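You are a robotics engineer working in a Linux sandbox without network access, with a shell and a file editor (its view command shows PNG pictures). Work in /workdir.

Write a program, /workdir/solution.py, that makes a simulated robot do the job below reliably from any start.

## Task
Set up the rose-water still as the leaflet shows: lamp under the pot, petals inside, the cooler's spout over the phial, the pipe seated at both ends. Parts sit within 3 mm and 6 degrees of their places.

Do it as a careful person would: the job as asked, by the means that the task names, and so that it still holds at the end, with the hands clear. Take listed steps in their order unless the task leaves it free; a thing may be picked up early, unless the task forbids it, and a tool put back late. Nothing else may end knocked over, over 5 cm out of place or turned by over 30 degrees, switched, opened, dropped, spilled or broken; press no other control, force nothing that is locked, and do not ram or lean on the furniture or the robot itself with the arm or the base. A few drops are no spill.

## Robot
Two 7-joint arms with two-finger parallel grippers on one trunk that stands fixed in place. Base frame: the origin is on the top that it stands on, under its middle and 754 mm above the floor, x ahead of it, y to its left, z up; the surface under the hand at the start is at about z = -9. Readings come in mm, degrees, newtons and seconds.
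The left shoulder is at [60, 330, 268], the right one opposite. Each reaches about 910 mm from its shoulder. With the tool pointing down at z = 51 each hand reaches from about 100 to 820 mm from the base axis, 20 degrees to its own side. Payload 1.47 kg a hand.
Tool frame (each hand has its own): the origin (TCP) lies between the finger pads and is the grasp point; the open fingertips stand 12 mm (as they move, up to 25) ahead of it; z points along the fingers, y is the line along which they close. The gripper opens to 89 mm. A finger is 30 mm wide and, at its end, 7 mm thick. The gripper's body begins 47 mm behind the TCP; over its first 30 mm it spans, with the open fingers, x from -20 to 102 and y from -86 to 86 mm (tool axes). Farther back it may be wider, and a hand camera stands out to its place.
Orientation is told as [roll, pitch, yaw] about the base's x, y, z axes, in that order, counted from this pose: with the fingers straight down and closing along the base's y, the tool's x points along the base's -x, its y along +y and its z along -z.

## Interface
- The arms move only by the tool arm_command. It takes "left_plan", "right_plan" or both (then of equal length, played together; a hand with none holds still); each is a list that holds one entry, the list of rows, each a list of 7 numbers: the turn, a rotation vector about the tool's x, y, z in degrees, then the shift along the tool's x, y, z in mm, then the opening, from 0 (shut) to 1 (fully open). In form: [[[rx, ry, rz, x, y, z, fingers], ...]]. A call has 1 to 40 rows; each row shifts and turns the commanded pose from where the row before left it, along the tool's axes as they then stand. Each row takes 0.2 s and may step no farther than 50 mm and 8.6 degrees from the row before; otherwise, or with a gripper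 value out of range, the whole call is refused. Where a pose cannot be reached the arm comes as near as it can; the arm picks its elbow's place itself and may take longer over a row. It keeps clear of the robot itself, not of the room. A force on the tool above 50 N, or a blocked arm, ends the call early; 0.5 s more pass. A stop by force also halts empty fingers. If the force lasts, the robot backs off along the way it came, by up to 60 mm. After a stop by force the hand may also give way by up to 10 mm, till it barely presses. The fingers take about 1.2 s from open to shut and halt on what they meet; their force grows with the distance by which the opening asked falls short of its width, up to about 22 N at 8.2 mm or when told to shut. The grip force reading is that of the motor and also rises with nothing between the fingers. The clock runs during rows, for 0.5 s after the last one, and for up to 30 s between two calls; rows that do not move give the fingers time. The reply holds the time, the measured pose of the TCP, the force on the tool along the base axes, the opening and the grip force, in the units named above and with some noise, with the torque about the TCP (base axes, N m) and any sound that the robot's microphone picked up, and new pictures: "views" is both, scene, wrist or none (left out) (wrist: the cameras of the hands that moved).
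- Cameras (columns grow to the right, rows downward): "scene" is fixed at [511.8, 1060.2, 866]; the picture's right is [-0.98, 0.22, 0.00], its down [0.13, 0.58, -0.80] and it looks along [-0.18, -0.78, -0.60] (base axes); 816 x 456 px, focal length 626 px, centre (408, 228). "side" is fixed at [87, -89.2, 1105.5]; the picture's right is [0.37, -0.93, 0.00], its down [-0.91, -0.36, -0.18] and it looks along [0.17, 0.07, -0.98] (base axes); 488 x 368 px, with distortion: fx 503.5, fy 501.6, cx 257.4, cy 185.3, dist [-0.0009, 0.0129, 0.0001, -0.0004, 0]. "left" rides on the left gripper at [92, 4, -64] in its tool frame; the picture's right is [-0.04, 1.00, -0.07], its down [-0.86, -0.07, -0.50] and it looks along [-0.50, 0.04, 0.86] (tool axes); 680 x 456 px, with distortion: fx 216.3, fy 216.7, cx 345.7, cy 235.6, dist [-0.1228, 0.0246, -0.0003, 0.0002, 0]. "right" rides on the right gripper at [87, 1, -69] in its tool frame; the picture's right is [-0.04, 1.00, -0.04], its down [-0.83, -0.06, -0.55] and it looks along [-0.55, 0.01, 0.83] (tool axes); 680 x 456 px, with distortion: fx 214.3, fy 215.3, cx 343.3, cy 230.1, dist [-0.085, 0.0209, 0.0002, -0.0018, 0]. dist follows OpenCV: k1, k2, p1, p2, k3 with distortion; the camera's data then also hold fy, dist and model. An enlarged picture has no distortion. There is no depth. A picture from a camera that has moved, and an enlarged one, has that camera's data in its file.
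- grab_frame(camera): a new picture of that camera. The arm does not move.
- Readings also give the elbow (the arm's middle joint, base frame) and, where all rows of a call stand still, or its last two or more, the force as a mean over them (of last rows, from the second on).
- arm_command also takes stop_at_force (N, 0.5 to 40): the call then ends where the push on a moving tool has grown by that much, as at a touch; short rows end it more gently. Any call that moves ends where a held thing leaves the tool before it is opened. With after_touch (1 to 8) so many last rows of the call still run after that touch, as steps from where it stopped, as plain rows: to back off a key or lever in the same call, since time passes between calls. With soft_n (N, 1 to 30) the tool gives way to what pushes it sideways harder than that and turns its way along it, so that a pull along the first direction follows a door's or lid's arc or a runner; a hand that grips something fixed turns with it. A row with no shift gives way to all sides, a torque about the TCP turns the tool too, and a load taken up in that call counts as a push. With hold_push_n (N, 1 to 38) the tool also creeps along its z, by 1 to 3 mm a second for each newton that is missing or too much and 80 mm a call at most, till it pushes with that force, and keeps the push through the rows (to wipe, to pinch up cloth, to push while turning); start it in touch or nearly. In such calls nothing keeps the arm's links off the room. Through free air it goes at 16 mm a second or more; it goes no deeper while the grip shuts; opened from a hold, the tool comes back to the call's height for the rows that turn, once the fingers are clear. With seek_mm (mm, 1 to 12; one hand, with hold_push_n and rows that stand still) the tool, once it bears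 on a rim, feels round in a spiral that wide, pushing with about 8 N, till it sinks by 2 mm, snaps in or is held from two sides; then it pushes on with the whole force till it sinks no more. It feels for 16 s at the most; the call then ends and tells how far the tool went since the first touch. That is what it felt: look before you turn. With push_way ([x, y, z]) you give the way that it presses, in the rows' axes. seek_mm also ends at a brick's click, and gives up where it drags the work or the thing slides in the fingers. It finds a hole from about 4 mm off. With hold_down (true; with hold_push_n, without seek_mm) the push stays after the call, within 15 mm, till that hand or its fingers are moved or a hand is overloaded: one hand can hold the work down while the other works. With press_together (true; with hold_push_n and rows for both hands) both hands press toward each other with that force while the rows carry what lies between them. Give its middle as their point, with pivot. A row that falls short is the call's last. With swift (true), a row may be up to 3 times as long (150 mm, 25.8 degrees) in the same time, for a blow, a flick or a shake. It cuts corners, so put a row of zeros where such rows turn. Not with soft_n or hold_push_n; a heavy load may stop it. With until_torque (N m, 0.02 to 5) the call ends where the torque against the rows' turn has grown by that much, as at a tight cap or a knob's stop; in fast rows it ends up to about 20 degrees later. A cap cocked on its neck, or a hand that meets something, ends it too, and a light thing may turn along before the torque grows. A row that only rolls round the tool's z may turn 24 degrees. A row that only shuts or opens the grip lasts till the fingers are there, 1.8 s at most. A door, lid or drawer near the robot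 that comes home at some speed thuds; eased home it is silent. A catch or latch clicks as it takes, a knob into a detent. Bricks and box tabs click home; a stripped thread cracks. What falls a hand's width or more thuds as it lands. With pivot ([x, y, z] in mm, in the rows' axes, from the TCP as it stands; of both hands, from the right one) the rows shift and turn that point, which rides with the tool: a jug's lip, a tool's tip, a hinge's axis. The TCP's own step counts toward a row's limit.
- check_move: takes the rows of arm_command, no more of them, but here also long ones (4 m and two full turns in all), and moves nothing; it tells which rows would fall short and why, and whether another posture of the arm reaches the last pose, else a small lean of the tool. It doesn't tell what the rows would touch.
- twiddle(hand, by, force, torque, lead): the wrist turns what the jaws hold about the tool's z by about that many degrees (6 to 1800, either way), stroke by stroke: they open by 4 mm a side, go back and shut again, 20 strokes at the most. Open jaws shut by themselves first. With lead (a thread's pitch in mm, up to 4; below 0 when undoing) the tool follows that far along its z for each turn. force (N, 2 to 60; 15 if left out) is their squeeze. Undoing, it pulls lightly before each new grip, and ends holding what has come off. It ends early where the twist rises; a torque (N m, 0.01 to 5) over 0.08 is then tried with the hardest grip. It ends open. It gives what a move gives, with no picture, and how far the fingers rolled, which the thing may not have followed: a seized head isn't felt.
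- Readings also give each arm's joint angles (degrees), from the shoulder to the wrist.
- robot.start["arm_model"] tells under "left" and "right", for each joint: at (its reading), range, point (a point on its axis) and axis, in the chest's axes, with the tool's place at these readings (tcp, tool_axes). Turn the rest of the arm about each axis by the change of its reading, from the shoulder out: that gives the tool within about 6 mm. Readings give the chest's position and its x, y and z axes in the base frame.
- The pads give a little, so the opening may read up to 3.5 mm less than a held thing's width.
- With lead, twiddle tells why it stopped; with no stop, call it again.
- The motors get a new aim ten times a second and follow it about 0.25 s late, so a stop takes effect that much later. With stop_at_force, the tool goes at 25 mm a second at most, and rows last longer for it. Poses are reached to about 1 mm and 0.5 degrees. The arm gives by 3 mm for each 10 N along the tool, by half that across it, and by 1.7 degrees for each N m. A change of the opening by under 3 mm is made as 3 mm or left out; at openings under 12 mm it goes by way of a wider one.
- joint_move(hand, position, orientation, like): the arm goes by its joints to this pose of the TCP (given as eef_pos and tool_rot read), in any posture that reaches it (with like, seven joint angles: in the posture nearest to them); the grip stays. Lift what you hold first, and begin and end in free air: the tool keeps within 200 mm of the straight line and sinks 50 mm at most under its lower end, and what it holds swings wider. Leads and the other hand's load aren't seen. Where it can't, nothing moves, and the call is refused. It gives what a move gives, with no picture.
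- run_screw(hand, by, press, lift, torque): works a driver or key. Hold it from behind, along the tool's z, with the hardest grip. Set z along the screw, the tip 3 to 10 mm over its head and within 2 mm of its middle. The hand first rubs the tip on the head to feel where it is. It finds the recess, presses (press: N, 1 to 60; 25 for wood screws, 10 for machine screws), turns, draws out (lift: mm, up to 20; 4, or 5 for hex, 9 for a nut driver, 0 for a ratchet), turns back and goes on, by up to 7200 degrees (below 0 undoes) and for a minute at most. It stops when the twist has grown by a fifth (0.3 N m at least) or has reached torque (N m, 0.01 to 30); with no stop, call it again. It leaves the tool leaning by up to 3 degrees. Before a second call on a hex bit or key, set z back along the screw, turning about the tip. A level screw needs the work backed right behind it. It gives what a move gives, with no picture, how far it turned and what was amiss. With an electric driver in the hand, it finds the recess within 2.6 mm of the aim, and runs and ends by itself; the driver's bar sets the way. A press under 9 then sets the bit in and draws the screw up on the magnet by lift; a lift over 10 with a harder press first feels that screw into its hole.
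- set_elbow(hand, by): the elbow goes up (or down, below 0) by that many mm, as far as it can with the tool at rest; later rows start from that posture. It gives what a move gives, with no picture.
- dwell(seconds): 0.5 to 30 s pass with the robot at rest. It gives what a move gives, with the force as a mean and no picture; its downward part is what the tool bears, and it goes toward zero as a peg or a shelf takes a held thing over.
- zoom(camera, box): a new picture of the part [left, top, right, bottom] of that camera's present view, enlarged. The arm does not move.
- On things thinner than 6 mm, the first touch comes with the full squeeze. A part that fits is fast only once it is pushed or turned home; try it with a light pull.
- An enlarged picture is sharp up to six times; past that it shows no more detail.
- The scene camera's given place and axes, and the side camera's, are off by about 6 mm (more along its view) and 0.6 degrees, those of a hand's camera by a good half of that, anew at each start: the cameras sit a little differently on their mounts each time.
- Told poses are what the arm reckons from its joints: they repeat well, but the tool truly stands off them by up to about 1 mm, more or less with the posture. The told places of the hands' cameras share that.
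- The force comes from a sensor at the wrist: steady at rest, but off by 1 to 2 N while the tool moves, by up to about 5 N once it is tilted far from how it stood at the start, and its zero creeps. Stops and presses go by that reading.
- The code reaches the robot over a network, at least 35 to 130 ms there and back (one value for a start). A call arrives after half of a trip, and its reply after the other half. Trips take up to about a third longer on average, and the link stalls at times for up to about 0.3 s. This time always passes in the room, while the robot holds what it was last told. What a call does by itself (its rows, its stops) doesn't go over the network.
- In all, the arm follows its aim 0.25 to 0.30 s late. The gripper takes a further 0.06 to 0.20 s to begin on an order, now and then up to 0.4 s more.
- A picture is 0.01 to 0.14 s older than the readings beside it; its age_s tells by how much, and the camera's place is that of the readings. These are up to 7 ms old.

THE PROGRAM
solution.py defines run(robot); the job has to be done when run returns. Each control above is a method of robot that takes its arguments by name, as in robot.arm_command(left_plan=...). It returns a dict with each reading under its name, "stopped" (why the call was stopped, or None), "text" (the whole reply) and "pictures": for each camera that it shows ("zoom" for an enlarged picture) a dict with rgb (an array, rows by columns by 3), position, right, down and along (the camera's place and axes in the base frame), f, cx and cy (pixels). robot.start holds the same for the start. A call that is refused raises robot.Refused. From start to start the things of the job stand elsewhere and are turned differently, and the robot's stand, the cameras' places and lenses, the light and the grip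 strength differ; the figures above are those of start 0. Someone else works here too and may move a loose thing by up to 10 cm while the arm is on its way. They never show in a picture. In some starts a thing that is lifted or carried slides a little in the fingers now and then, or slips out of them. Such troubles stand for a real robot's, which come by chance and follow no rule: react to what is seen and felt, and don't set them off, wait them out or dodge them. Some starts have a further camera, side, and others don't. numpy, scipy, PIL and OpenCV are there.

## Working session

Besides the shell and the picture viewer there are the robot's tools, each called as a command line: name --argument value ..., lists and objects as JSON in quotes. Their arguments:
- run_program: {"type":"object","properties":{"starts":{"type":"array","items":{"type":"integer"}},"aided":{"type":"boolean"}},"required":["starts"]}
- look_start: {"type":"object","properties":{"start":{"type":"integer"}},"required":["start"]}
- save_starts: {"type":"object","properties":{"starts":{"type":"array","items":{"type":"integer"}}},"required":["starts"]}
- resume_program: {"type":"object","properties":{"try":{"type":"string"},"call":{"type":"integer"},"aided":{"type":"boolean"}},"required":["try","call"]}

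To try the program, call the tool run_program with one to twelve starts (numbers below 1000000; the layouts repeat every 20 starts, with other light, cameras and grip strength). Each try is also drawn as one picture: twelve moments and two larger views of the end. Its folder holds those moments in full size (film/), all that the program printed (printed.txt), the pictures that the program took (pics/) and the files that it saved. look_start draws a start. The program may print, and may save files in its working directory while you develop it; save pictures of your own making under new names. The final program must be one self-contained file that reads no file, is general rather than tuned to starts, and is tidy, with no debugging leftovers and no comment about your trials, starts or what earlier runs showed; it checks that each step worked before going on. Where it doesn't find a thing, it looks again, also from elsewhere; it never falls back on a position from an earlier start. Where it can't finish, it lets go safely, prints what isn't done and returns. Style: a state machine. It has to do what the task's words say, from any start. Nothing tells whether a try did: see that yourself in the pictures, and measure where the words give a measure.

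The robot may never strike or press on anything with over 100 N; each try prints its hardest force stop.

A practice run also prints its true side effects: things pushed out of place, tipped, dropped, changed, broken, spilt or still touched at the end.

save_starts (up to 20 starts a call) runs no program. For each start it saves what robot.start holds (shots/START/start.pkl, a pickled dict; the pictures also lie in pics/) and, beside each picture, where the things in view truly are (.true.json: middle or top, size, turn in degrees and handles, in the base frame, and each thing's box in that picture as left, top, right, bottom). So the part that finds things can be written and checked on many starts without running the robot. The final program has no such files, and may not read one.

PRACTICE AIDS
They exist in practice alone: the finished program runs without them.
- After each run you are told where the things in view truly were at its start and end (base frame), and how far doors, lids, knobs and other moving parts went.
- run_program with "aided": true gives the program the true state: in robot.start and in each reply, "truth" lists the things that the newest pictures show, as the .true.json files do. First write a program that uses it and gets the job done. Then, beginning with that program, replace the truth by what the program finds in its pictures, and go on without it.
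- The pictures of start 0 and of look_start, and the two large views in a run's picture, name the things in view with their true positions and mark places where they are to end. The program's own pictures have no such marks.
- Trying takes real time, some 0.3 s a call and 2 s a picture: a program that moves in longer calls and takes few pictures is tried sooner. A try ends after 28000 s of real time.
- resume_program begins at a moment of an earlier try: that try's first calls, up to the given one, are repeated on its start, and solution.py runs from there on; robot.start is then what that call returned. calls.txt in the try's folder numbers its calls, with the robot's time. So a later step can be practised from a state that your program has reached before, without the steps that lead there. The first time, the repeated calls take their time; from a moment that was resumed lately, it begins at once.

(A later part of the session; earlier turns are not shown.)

```bash
cd /workdir && sed -n 316,368p src/h_job.py; cat src/g_plan.py
```

```text
    def lookout_view(self):
        """The other hand's view of the load in the holding hand's frame, lined up on the parts below."""
        carriers = [self.things[name] for name in self.kind.rests_on]
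        view = self.other_arm.look(np.vstack([self.arm.tool(self.load.points)] + [c.points for c in carriers]))
        shifts, qualities = zip(*(match(c, [view], self.others(c.kind.name), (3, 3, 3), 10) for c in carriers))
        require(min(qualities) >= LIKELY, "the other hand does not make out the seat")
        return view.relative_to(self.arm.tool.shifted(np.mean(shifts, axis=0)[:3]))

    def look_at_load(self, over_seat=False):
        """Measures how the part sits in the hand, however far it has slid; tells whether that can be seen.

        A load that is seen edge-on takes the other hand's view too, which is to be had only over the seat.
        """
        require(self.holding, "it has left the hand")
        if self.edge_on and not over_seat:
            return True
        kind, points = replace(self.kind, shape=self.kind.in_hand or self.kind.shape), self.load.points
        view = self.arm.look(self.arm.tool(points[points[:, 0] > 0] if self.edge_on else points))
        views = [view.relative_to(view.tool)] + ([self.lookout_view()] if self.edge_on else [])
        others = [Thing(thing.kind, view.tool.inv @ thing.pose) for thing in self.others()]
        best, best_quality = None, LIKELY
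        for rank, (sag, spread, reach) in enumerate(SLIDES):
            slid = Thing(kind, self.load.pose.shifted(-sag * Z @ view.tool.R), (tip_reach(view.width) - 8) * Z)
            if self.edge_on:
                spread = (spread[0], 0.3, spread[2], max(spread[3], 1.5), spread[4], 0.3, 0.008)
            if rank < 2 or best_quality < 0.7:
                load, quality = refine(slid, views, others, spread, reach)
                if quality > best_quality + 0.03:
                    best, best_quality = load, quality
        self.load = best or self.load
        return best is not None

    def look_at_seat(self, radius=115):
        points = np.vstack([self.things[name].points for name in self.kind.rests_on])
        return self.arm.look(points[norm(points - self.seat_of(self.name).t) < radius])

    def free_spots(self, view):
        """Bare, even places for the part in turn, the handiest first."""
        thing = self.things[self.name]
        spots = grid((200, -480), (WORK_DEPTH - 40, 480), 15) + (self.table + BOARD_THICKNESS / 2) * Z
        space = cKDTree(self.room(self.name).things[:, :2]).query(spots[:, :2])[0] - thing.radius
        disc = spots[:, None] + np.vstack([r * spokes(24) for r in np.linspace(8, 40, 4)])
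        unevenness = sum(np.ptp(c[view.lookup(disc)], axis=1) for c in view.colours[:2])
        cost = (0.5 * norm(spots - thing.middle) + 0.6 * norm(spots - self.seat_of(self.name).t)
                - 2 * np.minimum(space, 70) - 0.5 * spots[:, 0] + 500 * unevenness)
        usable = (space > 20) & (unevenness < 0.25) & view.shows(disc.reshape(-1, 3)).reshape(len(spots), -1).all(1)
        chosen = []
        for spot in spots[usable][np.argsort(cost[usable])]:
            if len(chosen) < 4 and all(norm(spot - other) > 70 for other in chosen):
                chosen.append(spot)
        return chosen



# ---------------------------------------------------------------- planning

BOARD_THICKNESS = 8.0
CARRY_HEIGHT = 45.0       # of a load above the table, which clears the holders on the boards
GRASP_GAP, RELEASE_GAP, CARRY_GAP = 8.0, 4.0, 16.0
LEANS = (0, 10, 18, 26, 35, 45, 60, 75, 90, 103, 120)
COLUMN_ROOM = 105.0       # round the axis of an arm's base, where the robot begins to hold its gripper back
PUSH_STROKE = 75.0
MAST_FOOT_TOP = np.array([-10.0, 0, 130])


def hand_boxes(width):
    return np.concatenate([gripper_boxes(min(width, FULL_OPENING)), HAND_BOXES])


def way_out(tool):
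    """The direction nearest to straight up in which the pads slide off what lies between them."""
    closing = tool.R[:, 1]
    return unit(Z - closing[2] * closing) if abs(closing[2]) < 0.7 else -tool.R[:, 2]


def lean_cost(lean):
    return min((lean / 12) ** 2, 5 + lean / 10)


def ways_round(kind, spot, up):
    """Turns that take a hand from above to the ways in which it can clasp a part at a spot."""
    if not kind.flat:
        return rz(heading(up) + np.arange(0, 360, 15))
    origins, axes = kind.shape.cones[:, :3], kind.shape.cones[:, 3:6]
    along_tube = turn_onto(X, axes[norm(np.cross(spot - origins, axes)).argmin()])
    return [along_tube @ rx(roll) @ rz(spin) for roll in (0, 90, -90) for spin in (0, 180)]


def grasps(thing, lean):
    """Tool poses in the part's axes that clasp one of its grips at that lean, with the width and a cost."""
    kind, up = thing.kind, thing.pose.R[2]
    across, depth, _ = grid((-11, 2), (11, 20), 0.5).T       # where on the pads the grip may lie
    for rank, (height, reach, width, aside) in enumerate(kind.grips):
        spot = height * Z + aside * X
        above_floor = 0.85 * (thing.pose(spot)[2] - thing.points[:, 2].min())
        corner = (PAD_HALF_WIDTH, width / 2 + GRASP_GAP + PAD_THICKNESS)
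        for spun, sign in product(ways_round(kind, spot, up), {lean, -lean}):
            R = spun @ ry(sign) @ FINGERS_DOWN
            if up @ R[:, 2] > -0.4 or abs(up @ R[:, 1]) > 0.55:
                continue
            hold = np.minimum(depth, PAD_HALF_WIDTH - np.abs(across))
            for normal, room in ((R[2] * (1, 0, 1), reach), (up @ R, above_floor)):
                hold[np.abs(normal[:2]) @ corner + across * normal[0] + depth * abs(normal[2]) > room] = 0
            best = np.argmax(hold - 0.1 * np.abs(across) + 0.01 * depth)
            if hold[best] > 2.4:
                contact = across[best] * X + (tip_reach(width) - depth[best]) * Z
                spout_hidden = bool(kind.spout) and R[0] @ (X - Z) < 0
                cost = 2 * rank + lean_cost(lean) + 6 * abs(up @ R[:, 1]) + 5 * spout_hidden
                yield Pose(R, spot - R @ contact), width, cost


def tool_for(load, goal, near):
    """The tool pose that puts the load at the goal; a part whose spin is free keeps the tool near `near`."""
    if near is None:
        return goal @ load.inv
    R = turn_onto(near @ load.R[:, 2], goal.R[:, 2]) @ near
    return Pose(R, goal.t - R @ load.t)


def facing(tool):
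    """The heading of the hand's camera side."""
    return heading(tool.R[:, 0] + np.cross(Z, tool.R[:, 1]))


def vantages(tool, kind):
    """Poses beside a placing from which the hand's camera sees the seat past the load."""
    if kind.flat:
        offsets = ((0, 50), (0, -50))
    else:
        offsets = ((-65, 0),) if tool.R[2, 2] < -0.75 else ((-45, 70), (-45, -70))
    return [tool.shifted(rz(facing(tool))[:, :2] @ offset) for offset in offsets]


def resting_places(thing, spots, arms):
    """Poses on the spots: upright, or else on edge or lying as the thing does, with its top toward the nearer arm."""
    places, tilt = [Pose(t=spot) for spot in spots if not thing.kind.flat], thing.pose.tilt
    tilts = [halfway for halfway in thing.kind.halfway if halfway < tilt - 15] + [tilt]
    for new_tilt, spot in product(tilts, spots if tilt > 30 else []):
        inward = min((arm.shoulder - spot for arm in arms), key=norm)
        R = rz(heading(inward)) @ ry(new_tilt - tilt) @ rz(-heading(thing.pose.R[:, 2])) @ thing.pose.R
        turned = Thing(thing.kind, Pose(R))
        places.append(Pose(R, spot - np.r_[turned.middle[:2], turned.points[:, 2].min()]))
    return places


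class Room:
    """What a hand has to keep clear of, and the grasps, placings and routes that do so."""

    def __init__(self, things, without, arms, table):
        self.table, self.arms = table, arms
        everything = np.vstack([thing.points for thing in things] + [table * Z])
        self.things = np.vstack([thing.points for thing in things if thing.kind.name != without] + [table * Z])
        posts = [MAST_FOOT_TOP + r * spokes(30) for r in (30, 58)]
        posts += [arm.shoulder + 62 * spokes(30) + z * Z for arm in arms for z in (-160, -40, 80, 200)]
        beyond = grid((0, -700), (200, 700), 14)     # the leaflet leans back behind the parts
        for y in np.unique(beyond[:, 1]):
            row = beyond[:, 1] == y
            front = everything[np.abs(everything[:, 1] - y) < 120, 0].max(initial=WORK_DEPTH)
            beyond[row] += front * X + (table + 1.4 * beyond[row, :1]) * Z
        self.points = np.vstack([self.things, beyond] + posts)
        self.travel_height = max(table + 250, self.things[:, 2].max() + 85)

    def near(self, tool):
        return self.points[norm((self.points - tool(-60 * Z))[:, :2]) < 220]

    def cost(self, arm, tool, width):
        """How awkward it is to stand at the pose and to leave it; infinite where it cannot be done."""
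        up, boxes = way_out(tool), hand_boxes(width)
        if tool.R[2, 2] > 0.15 or lowest(HAND_BOXES, tool) < self.table + BOARD_THICKNESS + 8:
            return np.inf
        joints, strain = arm.posture(tool)
        if joints is None or self.brushes(arm, joints):
            return np.inf
        points = self.near(tool)
        tightness = next((penalty for margin, penalty in ((9, 0), (5, 0.7), (2.5, 2.5), (1, 6))
                          if headroom(boxes, tool, points, margin, up) >= 0), np.inf)
        if tightness == np.inf:
            return np.inf
        strain = max([strain] + [arm.posture(tool.shifted(rise * up))[1] for rise in (45, 90)])
        from_column = norm((tool(corners(gripper_boxes(width))) - arm.shoulder)[:, :2]).min()
        return tightness + strain + self.crowding(arm, tool) + (max(0, COLUMN_ROOM - from_column) / 8) ** 2

    def brushes(self, arm, joints):
        """Whether the forearm or the wrist comes too near the table or a thing."""
        forearm = np.linspace(*arm.skeleton(joints)[1:], 8)
        return min(norm(self.things[::4, None] - forearm).min(), forearm[:, 2].min() - self.table) < 75

    def crowding(self, arm, tool):
        """A cost for coming near the other arm's shoulder."""
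        rival = next(other.shoulder for other in self.arms if other is not arm)
        return (max(0, 260 - norm((tool([0 * Z, 40 * X, -FLANGE_TO_TCP * Z]) - rival)[:, :2]).min()) / 25) ** 2

    def view_cost(self, arm, tool):
        """The same for a viewpoint, which is best near the arm and has to stay well in front of the mast."""
        if min(tool.t[0], tool(-FLANGE_TO_TCP * Z)[0]) < 120:
            return np.inf
        return self.cost(arm, tool, FULL_OPENING) + (norm(tool.t - arm.shoulder) / 400) ** 2

    def placings(self, arm, load, width, goal):
        """Costs and tool poses that put a load (a thing in the tool's frame) at the goal, best first."""
        spins = rz(np.arange(0, 360, 15)) @ goal.R @ load.pose.R.T if self.spin_is_free(load.kind, goal) else [None]
        tools = [tool_for(load.pose, goal, near) for near in spins]
        rated = [(self.cost(arm, tool, width + 2 * RELEASE_GAP), tool) for tool in tools]
        return sorted((pair for pair in rated if pair[0] < np.inf), key=lambda pair: pair[0])

    def spin_is_free(self, kind, goal):
        """A round part may stand turned any way, and so may any part that is only stood on the table."""
        return goal.tilt < 20 and (kind.round or not kind.flat and goal.t[2] < self.table + 2 * BOARD_THICKNESS)

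    def picks(self, arms, thing, goal):
        """Costs, arms, grasps and widths by which a thing gets to its goal."""
        found, at_goal, any_spin = [], {}, self.spin_is_free(thing.kind, goal)
        for lean, arm in product(LEANS, arms):
            if sum(cost < lean_cost(lean) + 1 for cost, *_ in found) > 5:
                break
            for grasp, width, cost in grasps(thing, lean):
                tool, opening = thing.pose @ grasp, width + 2 * GRASP_GAP
                cost += self.cost(arm, tool, opening) + (norm(thing.middle - arm.shoulder) / 400) ** 2
                if cost == np.inf or headroom(hand_boxes(opening), tool, thing.points, 0.2, way_out(tool)) < 0:
                    continue
                key = (arm, width, round(grasp.R[2, 0], 2), round(grasp.t[2]), any_spin or grasp.R.round(2).tobytes())
                if key not in at_goal:
                    placings = self.placings(arm, Thing(thing.kind, grasp.inv), width, goal)
                    at_goal[key] = placings[0][0] if placings else np.inf
                if at_goal[key] < np.inf:
                    found.append((cost + at_goal[key], arm, grasp, width))
        return found

    def pushes(self, thing, ways):
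        """Costs, arms, and first and last tool poses of strokes by which shut fingers push a thing into the open."""
        obstacles, found = cKDTree(self.points[:, :2]), []
        handier = unit(0.8 * WORK_DEPTH * X - thing.middle * (1, 0.3, 0))

        def hemmed_in(way):
            passed = thing.points[::10, None] + np.linspace(0.25, 0.75, 3)[:, None] * PUSH_STROKE * way
            return 40 * np.exp(-obstacles.query(passed[..., :2])[0] / 25).mean()

        for way in (way for way in ways if hemmed_in(way) < hemmed_in(0 * X) + 0.5):
            tip = thing.middle - 10 * Z + (((thing.points - thing.middle) @ way).min() - PAD_HALF_WIDTH - 3) * way
            for arm, side, lean, spin in product(self.arms, range(90, 271, 45), (10, 30, 50), range(0, 360, 90)):
                R = rz(heading(way) + side) @ ry(lean) @ rz(spin) @ FINGERS_DOWN
                stroke = [Pose(R, tip + share * PUSH_STROKE * way - tip_reach(0) * R[:, 2]) for share in (0, 0.5, 1)]
                if headroom(hand_boxes(0), stroke[0], thing.points, 2, way_out(stroke[0])) >= 0:
                    cost = hemmed_in(way) - 5 * way @ handier + max(self.cost(arm, tool, 0) for tool in stroke)
                    found += [(cost, arm, stroke[0], stroke[-1])] * int(cost < np.inf)
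        return found

    def routes(self, arm, load, goal):
        """Ways to carry a load over a tool pose, the best first; last those that turn the wrist the other way round."""
        a0, a1 = (heading(tool.t - arm.shoulder) for tool in (arm.tool, goal))
        yaw = a1 - a0 + wrap(facing(goal) - a1) - wrap(facing(arm.tool) - a0)
        for spin in [yaw] + [yaw - 360 * np.sign(yaw)] * int(abs(yaw) > 60):
            rated = [self.route(arm, load, goal, spin, bulge) for bulge in (0, 50, 110, -50)]
            yield from (route for _, route in sorted(rated, key=lambda pair: pair[0]))

    def route(self, arm, load, goal, spin, bulge):
        """The cost and the poses of an arc round the shoulder, just high enough, that ends over the goal."""
        start, skin = arm.tool, load.kind.shape.skin
        load_box, boxes = np.array([[skin.min(0), skin.max(0)]]), hand_boxes(arm.width)
        (r0, a0), (r1, a1) = ((norm(d[:2]), heading(d)) for d in (start.t - arm.shoulder, goal.t - arm.shoulder))
        rest = turn_vector((rz(spin) @ start.R).T @ goal.R)
        count = max(norm(goal.t - start.t) / 13, abs(bulge) / 6.5, abs(spin) / 8, norm(rest) / 6)
        phases = np.linspace(0, np.pi, min(int(count) + 2, 38))
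        shares = (1 - np.cos(phases)) / 2
        radii = r0 + shares * (r1 - r0) + bulge * np.sin(phases)
        track = arm.shoulder * (1, 1, 0) + rz(a0 + shares * (a1 - a0)) @ X * radii[:, None]
        level = [Pose(rz(spin * share) @ start.R @ turn(rest * share), spot) for share, spot in zip(shares, track)]
        need = [-min(headroom(boxes, tool, self.near(tool), CARRY_GAP),
                     headroom(load_box, tool @ load.pose, self.near(tool), CARRY_GAP),
                     min(tool(load.points)[:, 2].min(), lowest(boxes, tool)) - self.table - CARRY_HEIGHT)
                for tool in level]
        need = np.r_[start.t[2], need, goal.t[2]]
        need = np.max([need[:-2], need[1:-1], need[2:]], axis=0)
        heights = np.minimum(np.maximum.accumulate(need), np.maximum.accumulate(need[::-1])[::-1])
        for lift in (0, 50, 100, 150):
            route = [tool.shifted((z + lift) * Z) for tool, z in zip(level, heights)]
            postures, strains = zip(*map(arm.posture, route))
            if not any(self.brushes(arm, joints) for joints in postures if joints is not None):
                break
        return heights.mean() + lift + 0.3 * abs(bulge) + 10 * min(max(strains), 20), route
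```

```bash
cd /workdir && cat src/e_find.py; cat dev.py drop.py; cat w/mkres.py; cat rep2.sh
```

```text
# ---------------------------------------------------------------- finding things

WORK_DEPTH = 460.0        # the parts lie within this distance ahead
WORK_AREA = np.array([[50.0, -700.0], [WORK_DEPTH + 120, 700.0]])


class Thing:
    """A part at a pose. A fit turns it about its pivot: its middle, unless it is held."""

    def __init__(self, kind, pose, pivot=None):
        self.kind, self.pose = kind, pose
        self.points = pose(kind.shape.skin)
        self.middle = (self.points.min(0) + self.points.max(0)) / 2
        self.radius = norm(self.points - self.middle).max()
        self.pivot = self.middle if pivot is None else pivot

    def hides(self, points, eye):
        hidden = norm(np.cross(self.middle - eye, unit(points - eye))) < self.radius
        back = self.pose.inv
        hidden[hidden] = self.kind.shape.hides(back(points[hidden]), back(eye))
        return hidden

    def overlaps(self, other):
        return np.mean(cKDTree(other.points).query(self.points, distance_upper_bound=5)[0] < 5) > 0.2

    def tint(self, view):
        core = self.pose(core_points(self.kind))
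        core = core[view.shows(core)]
        return float(self.kind.tint(*(c[view.lookup(core)] for c in view.colours)).mean()) if len(core) else 0.0


def core_points(kind):
    """A few points that lie well within the part's silhouette from any side."""
    skin = kind.shape.skin
    picks = skin[np.random.default_rng(0).choice(len(skin), 24, replace=False)]
    return np.array([skin[norm(skin - p) < 25].mean(0) for p in picks])


def unhidden(view, others):
    def shown(points):
        keep = view.shows(points)
        for other in others:
            keep[keep] = ~other.hides(points[keep], view.camera.t)
        return keep

    return shown


def nudged(thing, x):
    return thing.pose.turned(turn(x[3:6]), thing.pivot).shifted(x[:3])


def match(thing, views, others, spread, reach, load=None):
    """The shift, turn and growth that fit a thing to the views, as the last view has it, and the quality.

    Each earlier view may be off by as much as the arm's reckoning drifts on the way from there.
    """
    def sighting(k, view):
        def place(x):
            drift = x[7 + 3 * k:10 + 3 * k] if view is not views[-1] else 0
            return view.camera.shifted(drift).inv @ nudged(thing, x), 1 + x[6]

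        blinds = list(others) + ([Thing(load.kind, view.tool @ load.pose)] if load else [])
        return Sighting(view, thing.kind.shape, place, unhidden(view, blinds))

    ways = [views[-1].tool.inv @ view.tool for view in views[:-1]]
    drifts = [min(views[0].most_drift, 0.002 * norm(way.t) + 0.008 * norm(turn_vector(way.R))) for way in ways]
    spread = np.r_[spread, np.zeros(7 - len(spread)), np.repeat(drifts, 3)]
    return fit([sighting(k, view) for k, view in enumerate(views)], spread, reach)


def refine(thing, views, others, spread, reach, load=None):
    x, quality = match(thing, views, others, spread, reach, load)
    return Thing(thing.kind, nudged(thing, x)), quality


def with_spout(thing, views, others):
    """A part turned about its axis to where the views show its spout, and how well the spout shows."""
    spout, best = thing.kind.spout, (0.0, thing.pose)
    for spin in range(0, 360, 12):
        def pose(x):
            return thing.pose @ Pose(rz(spin + x[0]), x[1:])

        body = Thing(thing.kind, thing.pose @ Pose(rz(spin + 180)))
        sightings = [Sighting(view, spout, lambda x, view=view: (view.camera.inv @ pose(x), 1),
                              unhidden(view, others + [body])) for view in views]
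        x, quality = fit(sightings, (5, 0.7, 0.7, 1.5), 8, starts=12)
        seen = Thing(replace(thing.kind, shape=spout), pose(x))
        shown = max(s.shown(seen.points).mean() * np.sqrt(seen.tint(s.view)) for s in sightings)
        best = max(best, (quality * min(1, shown / 0.6), thing.pose @ Pose(rz(spin + x[0]))), key=lambda pair: pair[0])
    return Thing(thing.kind, best[1]), best[0]


def table_top(views, height):
    """Points on the bare table, known by the colour that is commonest in its middle."""
    spots = grid(*WORK_AREA, 15) + height * Z
    patches = spots[:, None] + 12 * spokes(8)
    bare = np.zeros(len(spots), bool)
    for view in views:
        hues = np.stack([c[view.lookup(patches)] for c in view.colours[:2]], -1)
        seen = view.frames(patches).all(1) & view.shows(spots)
        central = hues[seen & (np.abs(spots[:, 1]) < 500)].mean(1)
        if len(central):
            commonest = central[cKDTree(central).query_ball_point(central, 0.08, return_length=True).argmax()]
            bare |= seen & (norm(hues - commonest) < 0.1).all(1)
    return spots[bare]


def guesses(kind, stances, view, ground):
    """Poses on the ground, in any of the stances and turned any way, that suit colours and edges; best first."""
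    skin, core = kind.shape.skin, core_points(kind)
    middle = (skin.min(0) + skin.max(0)) / 2
    radius = norm(skin - middle).max()
    slack = np.clip(radius / 22, 2, 6)
    spots = ground(1.4 * slack)
    spots = spots[view.frames(spots + 30 * Z)]
    reach = 2 * round(slack * view.focal[0] / view.camera.t[2]) + 1
    edges = np.array([cv2.dilate(m, np.ones((reach, reach))) for m in view.edge_maps])
    tint = kind.tint(*view.colours)
    found = []
    for stance in stances:
        lever = radius * (norm(stance[:2, 2]) if kind.round else 1)
        for R in rz(np.linspace(0, 360, int(2.5 * lever / slack) + 1, endpoint=False)) @ stance:
            feet = spots - R @ middle * (1, 1, 0) - (skin @ R[2]).min() * Z
            feet = feet[tint[view.lookup(feet[:, None] + core[:3] @ R.T)].mean(1) > 0.25]
            tiles = (feet[:, :2] // 140) @ (1, 100)
            for tile in np.unique(tiles):
                near = feet[tiles == tile]
                pose = Pose(R, near.mean(0))
                points, tangents, weights = kind.shape.outline(pose.inv(view.camera.t), 72)
                way = view.project(pose(points + tangents)) - view.project(pose(points))
                direction = np.round(heading(way.T) / 22.5 + 4).astype(int) % 8
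                for some, keep in ((np.s_[::4], 100), (np.s_[:], 1)):
                    rows, columns = view.lookup(near[:, None] + points[some] @ R.T)
                    colour = tint[view.lookup(near[:, None] + core[some] @ R.T)].mean(1)
                    score = edges[direction[some], rows, columns] @ weights[some] / weights.sum() * np.sqrt(colour)
                    near = near[np.argsort(-score)[:keep]]
                found.append((score.max(), Pose(R, near[0])))
    chosen = []
    for _, pose in sorted(found, key=lambda pair: -pair[0]):
        if all(norm(pose(core) - other(core)).mean() > 0.35 * radius for other in chosen):
            chosen.append(pose)
            yield Thing(kind, pose)


def in_plain_view(thing, views, others):
    """The largest share of a thing that any of the views has a clear line to."""
    return max(unhidden(view, others)(thing.points[::5]).mean() for view in views)


def search(kind, stances, views, others, ground, ruled_out):
    """The likeliest place of a part in the views, away from the places ruled out, and its score."""
    def possible(thing):
        return (in_plain_view(thing, [view], others) > 0.6 and not any(map(thing.overlaps, others))
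                and all(norm(thing.middle - place) > 20 for place in ruled_out))

    best, best_score, tried = None, 0.0, []
    for view in views:
        for guess in islice(filter(possible, islice(guesses(kind, stances, view, ground), 80)), 4):
            if all(norm(guess.points - thing.points).mean() > 6 for thing in tried):
                seeing = [v for v in views if v.shows(guess.points[::5]).mean() > 0.4]
                thing, quality = refine(guess, seeing, others, (4, 4, 4, 5, 5, 5), 10)
                tried += [guess, thing]
                score = quality * np.sqrt(min(1, thing.tint(view) / 0.7))
                if score > best_score and possible(thing):
                    best, best_score = thing, score
    return best, best_score


def fit_mount(mount, views):
    """The hand camera's true mount, from where it sees its own finger pads, and the quality."""
    def moved(x):
        return Pose(turn(x[3:]) @ mount.R, mount.t + x[:3])

    sightings = [Sighting(view, pads_shape(view.width), lambda x: (moved(x).inv, 1), view.frames) for view in views]
    x, quality = fit(sightings, (3, 3, 5, 0.3, 0.3, 0.3), 18, starts=96)
    return moved(x), quality


# ======== development tracing
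import pickle as _pk, time as _tm, traceback as _tb
np.set_printoptions(precision=2,suppress=True,linewidth=200)
_L=[]; _n=[0]; _depth=[0]; _F=[]
def _log(*a): _L.append(' '.join(map(str,a)))
_print=print
def print(*a): _log('PRINT',*a)
def _vd(v): return (dict(rgb=v.rgb,f=v.focal[0],fy=v.focal[1],cx=v.centre[0]+.5,cy=v.centre[1]+.5),(v.camera.R,v.camera.t),(v.tool.R,v.tool.t),v.width)
def _td(t): return t and (t.kind.name,t.pose.R,t.pose.t,float(t.kind.shape.skin[:,2].max()))
_match=match
def match(thing,views,others,spread,reach,load=None,**k):
    x,q=_match(thing,views,others,spread,reach,load,**k)
    if not _depth[0]:
        new=Thing(thing.kind,nudged(thing,x))
        _log(f'  fit#{len(_F)}',thing.kind.name,len(views),f'q {q:.2f}','dx',x[:6],x[6:] if len(x)>7 else '','at',new.pose.t,f'tilt {new.pose.tilt:.1f}','' if thing.kind.round else f'yaw {heading(new.pose.R[:,0]):.1f}')
        _F.append((_td(thing),_td(new),[_vd(v) for v in views],[_td(o) for o in others],_td(load),spread,reach,q))
    return x,q
_search=search
def search(kind,stances,views,others,*a,**k):
    _depth[0]+=1; t=_tm.time()
    try: th,sc=_search(kind,stances,views,others,*a,**k)
    finally: _depth[0]-=1
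    _log(f'  search#{len(_F)}',kind.name,len(stances),f'{sc:.2f}',th and (th.middle,round(float(th.pose.tilt),1),round(float(heading(th.pose.R[:,0])))),f'{_tm.time()-t:.1f}s')
    _F.append((_td(Thing(kind,Pose())),_td(th),[_vd(v) for v in views],[_td(o) for o in others],None,None,0,sc))
    return th,sc
_fm=fit_mount
def fit_mount(m,v):
    r=_fm(m,v); _log('  mount',r[0].t-m.t,turn_vector(r[0].R@m.R.T),round(r[1],2)); return r
_note=Arm.note
def _nt(s,reply,goal=None):
    s.joints=np.array(reply[s.name+'_joint angles']); s.force=np.array(reply[s.name+'_force']); return _note(s,reply,goal)
Arm.note=_nt
_follow=Arm.follow
def _f(s,poses,*a,**k):
    r=_follow(s,poses,*a,**k)
    _log('  follow',s.name[0],len(poses),'->',s.tool.t,"err",s.tool.t-poses[-1].t,f'{norm(turn_vector(s.tool.R.T@poses[-1].R)):.1f}d w {s.width} F',s.force,(r or '')[:90]); return r
Arm.follow=_f
_swing=Arm.swing
def _s(s,t):
    r=_swing(s,t); _log('  swing',s.name[0],t.t.round(),'' if r else ('FAILED',s.posture(t)[0]),s.joints.round()); return r
Arm.swing=_s
_cf=Arm.can_follow
def _c(s,p):
    r=_cf(s,p)
    if not r: _log('  cannot follow',len(p),p[-1].t,_last[0][:300])
    return r
Arm.can_follow=_c
_last=['']; _clock=[0]
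class _Spy:
    def __init__(s,r): s._r=r; s.start=r.start; s.Refused=r.Refused
    def __getattr__(s,n):
        def call(**k):
            try: o=getattr(s._r,n)(**k)
            except s.Refused as e: _log('  REFUSED',n,str(e)[:200]); raise
            _last[0]=o.get('text',''); _clock[0]=o.get('clock',_clock[0])
            for key in o:
                if 'sound' in key or 'heard' in key: _log('  SOUND',o[key])
            _truth(o)
            return o
        return call
_T={}
_N=dict(stand='still stand',lamp='spirit lamp',phial='blue phial',pot='copper still pot',basket='petal basket',dome='onion dome',cooler='coil cooler',pipe='swan-neck pipe')
_TL={}
def _truth(o):
    tr=o.get('truth')
    if not tr: return
    for t in (tr['things'] if isinstance(tr,dict) else tr):
        if not all(k in t for k in ('tilt','yaw','size','centre')): continue
        p=_TL.get(t['name']); _T[t['name']]=t
        held=_J and _J[0].load is not None and _N[_J[0].name]==t['name']
        if not held and (p is None or norm(np.subtract(p['centre'],t['centre']))>2.5 or abs(p['tilt']-t['tilt'])>2):
            if p: _log('  TRUTH',t['name'],p['centre'],'->',t['centre'],'yaw',t['yaw'],'tilt',t['tilt'],'size',t['size'])
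            _TL[t['name']]=t
def _verdict():
    if 'still stand' not in _T: return
    st=_T['still stand']; s=max(st['size'])/300; yaw=st['yaw']
    if 'stand' in _J[0].things:
        y=heading(_J[0].things['stand'].pose.R[:,0])
        if abs(wrap(y-yaw))<1: yaw=y
    o='VERDICT'; ok=True
    for n,(x,z) in dict(lamp=(-85,37.5),phial=(112,50.5),pot=(-85,112.5),basket=(-85,151.5),dome=(-85,186),cooler=(68.5,147.3),pipe=(-17.5,228)).items():
        t=_T.get(_N[n])
        if not t: o+=f' {n}:?'; continue
        d=rz(-yaw)@(np.subtract(t['centre'],st['centre']))-np.array([x,0,z-48])*s
        a=max(t['tilt'],abs(wrap(t['yaw']-yaw)) if n in('cooler','pipe') else 0)
        o+=f' {n}:{norm(d):.1f}/{a:.0f}'; ok&=norm(d)<3 and a<6
    _log(o,'OK' if ok else 'BAD',f't={_clock[0]}')
_J=[]
_ow=Job.open_ways
def _o(s):
    r=_ow(s); _log('  open ways',[round(heading(w)) for w in r]); return r
Job.open_ways=_o
_seated=Job.seated
def _se(s,n,**k):
    r=_seated(s,n,**k)
    if all(c in s.things for c in s.kinds[n].rests_on):
        off=s.seat_of(n).inv@s.things[n].pose; m=s.kinds[n].shape.skin[:,2].max()/2*Z
        if norm(off.t)<60: _log('  seated',n,r,off(m)-m,f'tilt {off.tilt:.1f}','' if s.kinds[n].round else turn_vector(off.R))
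    return r
Job.seated=_se
for _k in [k for k in vars(Job) if k.startswith('do_')]:
    def _w(s,_o=getattr(Job,_k),_k=_k):
        _log(f'== {_k[3:].upper()} {s.name} t={_clock[0]} real={_tm.time()-_T0:.0f}'); return _o(s)
    setattr(Job,_k,_w)
_T0=_tm.time()
def run(robot):
    try:
        if 'left' not in robot.start.get('pictures',{}): robot.start['pictures']={n:robot.grab_frame(camera=n)['pictures'][n] for n in ('left','right')}
        _truth(robot.start); spy=_Spy(robot); _J.append(Job(spy)); _J[0].run()
        if _T: spy.grab_frame(camera='scene'); _verdict()
    except Exception: _log('CRASH',_tb.format_exc()); _print('CRASH')
    finally:
        open('log.txt','w').write('\n'.join(_L)+'\n'); _pk.dump(_F,open('fits.pkl','wb'))


# ======== practice only: let go of parts in mid-carry, to exercise the recovery
_DROP=set('lamp phial pot basket dome cooler pipe'.split()); _rng=[]
_co=Job.carry_over
def _drop(s,tool,**k):
    if s.name in _DROP and s.seat_tries:
        if not _rng: _rng.append(np.random.default_rng(int(abs(s.things['stand'].pose.t[:2]).sum()*100)))
        r=_rng[0]; arm=s.arm
        route=next((x for x in s.room().routes(arm,s.load,tool) if arm.can_follow(x)),None)
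        if route:
            _DROP.discard(s.name); pts=cKDTree(s.room().things[:,:2])
            ok=[i for i,p in enumerate(route) if pts.query(p(s.load.points)[:,:2])[0].min()>25] or [0]
            if r.random()<.3: ok=list(range(len(route)))[len(route)//2:]
            arm.move(route[:r.choice(ok)+1],step=30)
            a=r.uniform(0,360); mid=arm.tool(s.load.middle)
            p=arm.tool.turned(turn(rz(a)@X*r.uniform(0,12 if s.name=='pot' else 30)),mid).shifted(8*Z)
            if arm.can_follow([p]) and headroom(hand_boxes(FULL_OPENING),p,s.room().points,8)>0: arm.move([p])
            _log('  DROP',s.name,mid)
            arm.set_opening(min(arm.width+35,89)); arm.follow([arm.tool.shifted(50*Z)]); arm.set_opening(0)
            raise Setback('DROPPED')
    return _co(s,tool,**k)
Job.carry_over=_drop
import sys; sys.path.insert(0,'.')
from tl import truth
T=truth(int(sys.argv[1])); s=max(T['still stand']['size'])/300; z=T['still stand']['centre'][2]-48*s
open('res.py','w').write(f'''

# ======== practice only: resume with the first parts already seated
_init=Job.__init__
def _in(s,r):
    _init(s,r); s.placed=set(LEAFLET_ORDER[:{sys.argv[2]}]); s.table={z}
    s.kinds={{n:k.scaled({s/.95*.997}) for n,k in s.kinds.items()}}
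Job.__init__=_in
''')
#!/bin/bash
cd /workdir; for d in runs/$1*; do echo "## $d"; grep -E "^PRINT|VERDICT|CRASH|Error|TRUTH.*tilt ([4-9]|[0-9][0-9]+) " $d/log.txt | grep -v -E "is set up" | sed -E 's/^PRINT //; s/TRUTH [a-z -]* \[[^]]*\] ->//; s/ size.*//; s/\.0//g' | cut -c1-${3:-110} | uniq -c | sed 's/^ *1 //' | head -${2:-24}; done
```

View /workdir/w/a.png

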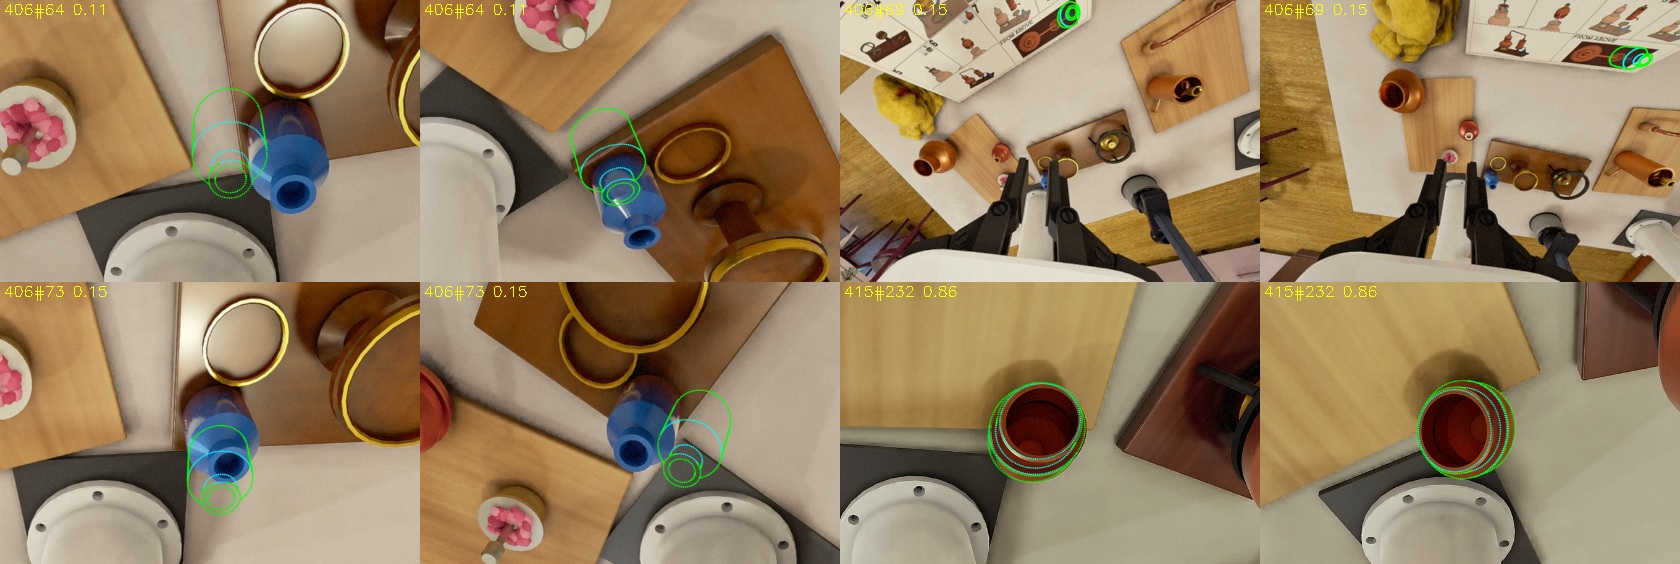

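```bash
cd /workdir && cat w/showfit.py; cat w/tfall.py | head -50; cat src/c_parts.py | sed -n 1,170p
```

```text
import sys; sys.path.insert(0,'.')
from lib import *
K0={k.name:k for k in still_kinds()}
def T_(t): 
    k=K0[t[0]]; return Thing(k.scaled(t[3]/k.shape.skin[:,2].max()),Pose(t[1],t[2]))
def V_(v): return View(v[0],Pose(*v[1]),Pose(*v[2]),v[3])
if __name__=='__main__':
    ims=[]
    for arg in sys.argv[1:]:
        run,ns=arg.split(':'); F=pickle.load(open(f'runs/{run}/fits.pkl','rb'))
        for n in map(int,ns.split(',')):
            f=F[n]
            for v in f[2][:2]:
                V=V_(v); th=T_(f[1]) if f[1] else None
                im=draw(V,th.kind.shape,th.pose) if th else V.rgb[...,::-1].copy(); im=cv2.resize(im,(420,282)); cv2.putText(im,f'{run[-3:]}#{n} {f[-1]:.2f}',(3,14),0,.5,(0,255,255),1); ims.append(im)
    while len(ims)%4: ims.append(ims[0]*0)
    cv2.imwrite('w/a.png',np.vstack([np.hstack(ims[i:i+4]) for i in range(0,len(ims),4)]))
# offline: can a fallen part be brought to its seat? usage: tfall.py part[,part] layouts...
import sys; sys.path.insert(0,'.')
from lib import *
TILT=dict(lamp=[125,125,90],phial=[90],pot=[36,73,112],basket=[115,115,115,76],dome=[110,122,122,90],cooler=[90],pipe=[90])
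class FV:
    def __init__(s,T):
        g=grid((0,-700),(700,700),2); m=np.zeros(len(g))
        for b in ('pipe board','pot board'):
            if b in T:
                t=T[b]; l=(g-t['centre'])@rz(t['yaw']); m[(abs(l[:,0])<t['size'][0]/2)&(abs(l[:,1])<t['size'][1]/2)]=1
        s.m=m.reshape(351,701); s.colours=(s.m,s.m)
    def lookup(s,p): return np.clip((p[...,0]/2).astype(int),0,350),np.clip(((p[...,1]+700)/2).astype(int),0,700)
    def shows(s,p): return np.ones(len(p),bool)
def scene(s,n):
    arms,K,W,T=true_world(s); st=W['stand'].pose
    J=Job.__new__(Job); J.arms,J.kinds,J.things,J.table,J.name=arms,K,W,st.t[2],n; J.visits=Counter(); J.approaches=Counter(); J.random=np.random.default_rng(0)
    for m in LEAFLET_ORDER[:LEAFLET_ORDER.index(n)]: W[m]=Thing(K[m],st@Pose(t=K[m].seat))
    return J,FV(T)
def hops(J,V):
    o=''; n=J.name
    for hop in range(6):
        th,room,seat=J.things[n],J.room(n),J.seat_of(n)
        J.resting_places=resting_places(th,J.free_spots(V),J.arms)
        for goal,a,g,w in J.plans(): break
        else:
            P=sorted(room.pushes(th,[w for w in spokes(16) if not V.m[V.lookup(th.points[th.points[:,2]<J.table+5]+75*w)].any()]),key=lambda p:p[0])
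            if not P: return o+'X',0
            c,a,s0,s1=P[0]; o+=f'[P{a.name[0]}{heading(s1.t-s0.t):.0f}c{c:.0f}]'; J.things[n]=Thing(th.kind,th.pose.shifted(.8*(s1.t-s0.t))); continue
        o+=f'{a.name[0]}{angle_between(g.R[:,2],-Z):.0f}'+('w' if w>30 else '')
        if norm(goal.t-seat.t)<1: return o,1
        load=Thing(th.kind,g.inv); tool=room.placings(a,load,w,goal)[0][1]
        p=tool@load.pose; lim=dict(pot=20).get(n,50); o+=f'_{p.tilt:.0f}_' if p.tilt>lim else '^'
        if p.tilt<lim: p=Pose(turn_onto(p.R[:,2],Z)@p.R,np.r_[p.t[:2],J.table+4])
        J.things[n]=Thing(th.kind,p)
    return o+'LOOP',0
if __name__=='__main__':
  for n in sys.argv[1].split(','):
    ok=N=0; O=[]; t0=time.time()
    for s in map(int,sys.argv[2:]):
        r=np.random.default_rng(s); J,V=scene(s%20,n); k=J.kind
        if n not in J.things: continue
        a,b=J.things[n].middle,J.seat_of(n).t; tree=cKDTree(np.vstack([J.room(n).things]+[x.shoulder+85*spokes(30) for x in J.arms])[:,:2])
        while 1:
            R=rz(r.uniform(0,360))@(ry(r.choice(TILT[n])) if k.round else k.lying[r.integers(len(k.lying))])
            c=a+(b-a)*r.uniform(0,.9)+r.normal(0,45,3); th=Thing(k,Pose(R)); z=J.table+8*V.m[V.lookup(c)]
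            th=Thing(k,Pose(R,np.r_[c[:2]-th.middle[:2],z-th.points[:,2].min()]))
            if tree.query(th.points[:,:2])[0].min()>3 and 100<c[0]<520: break
        J.things[n]=th; o,g=hops(J,V); ok+=g; N+=1
        O.append(f'{s}:{o}'+('' if g else f'@{th.middle[0]:.0f},{th.middle[1]:.0f},t{th.pose.tilt:.0f},h{heading(R[:,2]):.0f}'))
    print(n,f'{ok}/{N} {time.time()-t0:.0f}s',' '.join(O),flush=True)


# ---------------------------------------------------------------- the still's parts at nominal size

TRIPOD, PEDESTAL, PHIAL_RING = -85 * X, 50 * X, 112 * X
PIPE_HIGH_TIP, PIPE_LOW_TIP = np.array([-67.5, 0, 14.2]), np.array([67.5, 0, 0.0])


def socket_profile(foot, top):
    return [(9.05, foot, 0.6), (9.05, top, 0.7), (7, top, 0.4), (5.55, top - 1.65, 1), (5.55, foot + 1, 0),
            (0, foot + 1, 0)]


def stand_shape():
    shape = Shape(2.5).slab(299.4, 135.4, 17.2)
    shape.lathe([(45, 66.4, 0), (47.9, 66.4, 0.3), (47.9, 72.2, 0.3), (42.9, 72.2, 0.1), (40, 69.2, 0.3),
                 (40, 66.4, 0.3), (45, 66.4, 0)], TRIPOD)
    for out in rz([-30, 90, 210]) @ X:
        shape.tube([TRIPOD + 56.7 * out + 17.2 * Z, TRIPOD + 45.8 * out + 66.4 * Z], 2.8, weight=0.6)
    shape.lathe([(28, 0, 0), (27, 0, 0.5), (27, 6.8, 0.3), (25.3, 6.8, 0.3), (25.3, 0, 0.5), (0, 0, 0)],
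                TRIPOD + 17.2 * Z, weight=0.7)
    shape.lathe([(22, 0, 0), (22, 6, 0.5), (10.8, 12.9, 0.3), (10.8, 65, 0), (32.8, 65, 0), (32.8, 71, 0.3),
                 (31, 71, 0)], PEDESTAL + 17.2 * Z, weight=0.4)
    shape.lathe([(32, 0, 0), (31, 0, 0.4), (31, 7.6, 1), (30, 7.6, 0), (28.6, 6, 1), (28.6, 0, 0.4), (0, 0, 0)],
                PEDESTAL + 88.2 * Z)
    return shape.lathe([(24, 0, 0), (23.2, 0, 0.2), (23.2, 8, 1), (22.2, 8, 0), (21, 6.4, 1), (21, 0, 0.3), (0, 0, 0)],
                       PHIAL_RING + 17.2 * Z)


def lamp_shape():
    return Shape(1.2).lathe([(0, 0, 0), (23.9, 0, 1), (24, 13.45, 0.6), (19, 17.5, 0), (9, 19.5, 0.3),
                             (9, 34.6, 0.8), (3, 34.6, 0.6), (3, 38.6, 0.3), (0, 38.6, 0)])


def phial_shape():
    return Shape(1.2).lathe([(0, 0, 0), (19.8, 0, 0.5), (20, 1.5, 0), (20, 41.4, 0.5), (9.85, 52.3, 0.3),
                             (9.85, 62.1, 0), (11.05, 64.6, 0.6), (7.85, 64.6, 0.8), (7.85, 47, 0), (0, 47, 0)])


def pot_shape():
    return Shape(2.0).lathe([(0, 0, 0), (27, 0, 0.1), (50.15, 16.65, 0), (56.1, 36.9, 0), (50.3, 54.3, 0),
                             (29.25, 71.3, 0.4), (29.25, 101.4, 0), (29.85, 103.6, 0.6), (27.4, 103.6, 1),
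                             (26.5, 73, 0), (0, 73, 0)])


def basket_shape():
    return Shape(1.2).lathe([(0, 0, 0), (18.5, 0, 0.5), (20.05, 1.5, 0), (20.05, 21.7, 0.3), (25.1, 21.7, 0.5),
                             (25.1, 24.7, 0.5), (3, 24.7, 0), (3, 49.8, 0), (6.5, 52.9, 0), (6.5, 63.9, 0),
                             (5, 66, 0.4), (0, 66, 0)])


def dome_shape():
    return Shape(1.3).lathe([(0, 0, 0), (24, 0, 0.5), (25.6, 1.6, 0), (25.6, 11.8, 0.3), (29.7, 11.8, 0.5),
                             (29.7, 14.9, 0.6), (26.3, 14.9, 0.2), (29.35, 28.4, 0), (25.1, 39.8, 0),
                             (12.2, 50.7, 0.3)] + socket_profile(54.1, 68.2))


def spout_shape():
    return Shape(1.6).tube([(28, 0, 18.1), (56.4, 0, 16.8), (61, 0, 13.6), (62.2, 0, 9.9), (62.2, 0, 1)], 2.8, 1.5)


def cooler_shape():
    shape = spout_shape().lathe([(0, 0, 0), (28, 0, 0.5), (28, 90.9, 0), (29, 94.4, 0.5), (24.8, 94.4, 1),
                                 (24.8, 63, 0), (0, 63, 0)])
    return shape.lathe([(0, 103.4, 0)] + socket_profile(103.4, 117.6))


def pipe_shape(tip_weight):
    shape = Shape(1.5).tube([(-67.5, 0, 35.8), (-67.5, 0, 51.4), (-66.2, 0, 58.4), (-61.1, 0, 63.2),
                             (-55.2, 0, 64.8), (55.3, 0, 53.2), (61.2, 0, 50.6), (66.3, 0, 44.1),
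                             (67.5, 0, 37.3), (67.5, 0, 21.4)], 4.3)
    for tip in (PIPE_HIGH_TIP, PIPE_LOW_TIP):
        shape.lathe([(0, 0, 0), (4.8, 0, 0.5), (4.8, 15, 0)], tip, weight=tip_weight)
        shape.lathe([(4.8, 15, 0), (4.8, 21.5, 1), (0, 21.5, 0)], tip, weight=max(tip_weight, 1))
    return shape


def holder_shape():
    """The two posts in which the pipe stands at first."""
    shape = Shape(2.0)
    for tip in (PIPE_HIGH_TIP, PIPE_LOW_TIP):
        shape.lathe([(11.5, -tip[2], 0), (11.5, 15, 0), (0, 15, 0)], tip)
    return shape


def ramp(value, zero, one):
    return np.clip((value - zero) / (one - zero), 0, 1)


def dark_wood(red, _, light):
    return ramp(light, 165, 105) * (0.4 + 0.6 * ramp(red, 0.05, 0.25))


def brass(red, yellow, _):
    return ramp(yellow - 0.7 * red, 0.0, 0.45)


def copper(red, yellow, _):
    return ramp(red, 0.2, 0.6) * ramp(yellow, -0.15, 0.05)


def blue_glass(red, yellow, _):
    return ramp(red + yellow, -0.05, -0.4)


def petals_and_steel(red, yellow, _):
    return np.maximum(ramp(red - 2 * yellow, 0, 0.4), 0.45 * ramp(np.abs(yellow - 0.05), 0.45, 0.25))


class Grip(NamedTuple):
    """A place on a part to take it by."""
    height: float
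    reach: float              # how far the pads may reach below it
    width: float
    aside: float = 0.0


@dataclass
class Kind:
    """What a part looks like, how it is held and where it belongs."""
    name: str
    shape: Shape
    tint: Callable            # how well a colour fits, from its redness, yellowness and lightness
    seat: tuple = (0, 0, 0)   # its foot in the stand's axes
    entry: float = 0.0        # how deep it sinks into its seat
    grips: tuple = ()         # the best first
    lying: tuple = ()         # rotations in which it can rest besides upright
    halfway: tuple = ()       # tilts at which it can be set down on its way back to upright
    rests_on: tuple = ("stand",)
    covered_by: str = ""
    push: float = 5.0         # the force with which it is set into its seat
    askew: float = 4.0        # by how many degrees it may be off when seated
    round: bool = True
    flat: bool = False
    spout: Shape = None
    in_hand: Shape = None     # its shape with the weight on the ends that go into the seat

    def scaled(self, scale):
        return replace(self, shape=self.shape.scaled(scale), seat=np.multiply(self.seat, scale),
                       entry=self.entry * scale, grips=[Grip(*np.multiply(grip, scale)) for grip in self.grips],
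                       spout=self.spout and self.spout.scaled(scale),
                       in_hand=self.in_hand and self.in_hand.scaled(scale))


def still_kinds():
    return [
        Kind("stand", stand_shape(), dark_wood, rests_on=(), round=False),
        Kind("holder", holder_shape(), dark_wood, rests_on=(), round=False),
        Kind("lamp", lamp_shape(), brass, seat=TRIPOD + 18.8 * Z, entry=6, covered_by="pot",
             grips=[Grip(27.5, 6.5, 18), Grip(7, 12, 48)], lying=ry([125, 90]), halfway=(45, 90)),
        Kind("phial", phial_shape(), blue_glass, seat=PHIAL_RING + 19 * Z, entry=7, covered_by="cooler",
             grips=[Grip(30, 13, 40), Grip(58.5, 5, 21)], lying=ry([90])),
        Kind("pot", pot_shape(), copper, seat=TRIPOD + 60.5 * Z, entry=12, covered_by="pipe",
             grips=[Grip(90, 14, 59)], lying=ry([36, 73, 112]), halfway=(36, 73), push=3.0, askew=2.0),
        Kind("basket", basket_shape(), petals_and_steel, seat=TRIPOD + 118.8 * Z, entry=45.4, covered_by="dome",
             grips=[Grip(59, 8, 13), Grip(23.2, 23, 50.2)], lying=ry([76, 115]), halfway=(30, 72), rests_on=("pot",)),
        Kind("dome", dome_shape(), copper, seat=TRIPOD + 152.5 * Z, entry=11.8, covered_by="pipe",
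             grips=[Grip(61.5, 6.5, 18), Grip(28.4, 15, 59)], lying=ry([90, 110, 122]), halfway=(30, 88),
             rests_on=("pot",)),
        Kind("cooler", cooler_shape(), copper, seat=PEDESTAL + 89 * Z, entry=7.6, covered_by="pipe",
             grips=[Grip(80, 16, 57), Grip(110.5, 7, 18)], lying=ry(90) @ rz([70, 180, -70]),
             askew=3.0, round=False, spout=spout_shape()),
        Kind("pipe", pipe_shape(0.3), copper, seat=(TRIPOD + PEDESTAL) / 2 + 194.4 * Z, entry=12,
             grips=[Grip(59, 13, 8.6), Grip(43, 14, 8.6, -67.5), Grip(29, 14, 8.6, 67.5)], lying=rx([90, -90]),
             rests_on=("dome", "cooler"), round=False, flat=True, in_hand=pipe_shape(2)),
    ]
```

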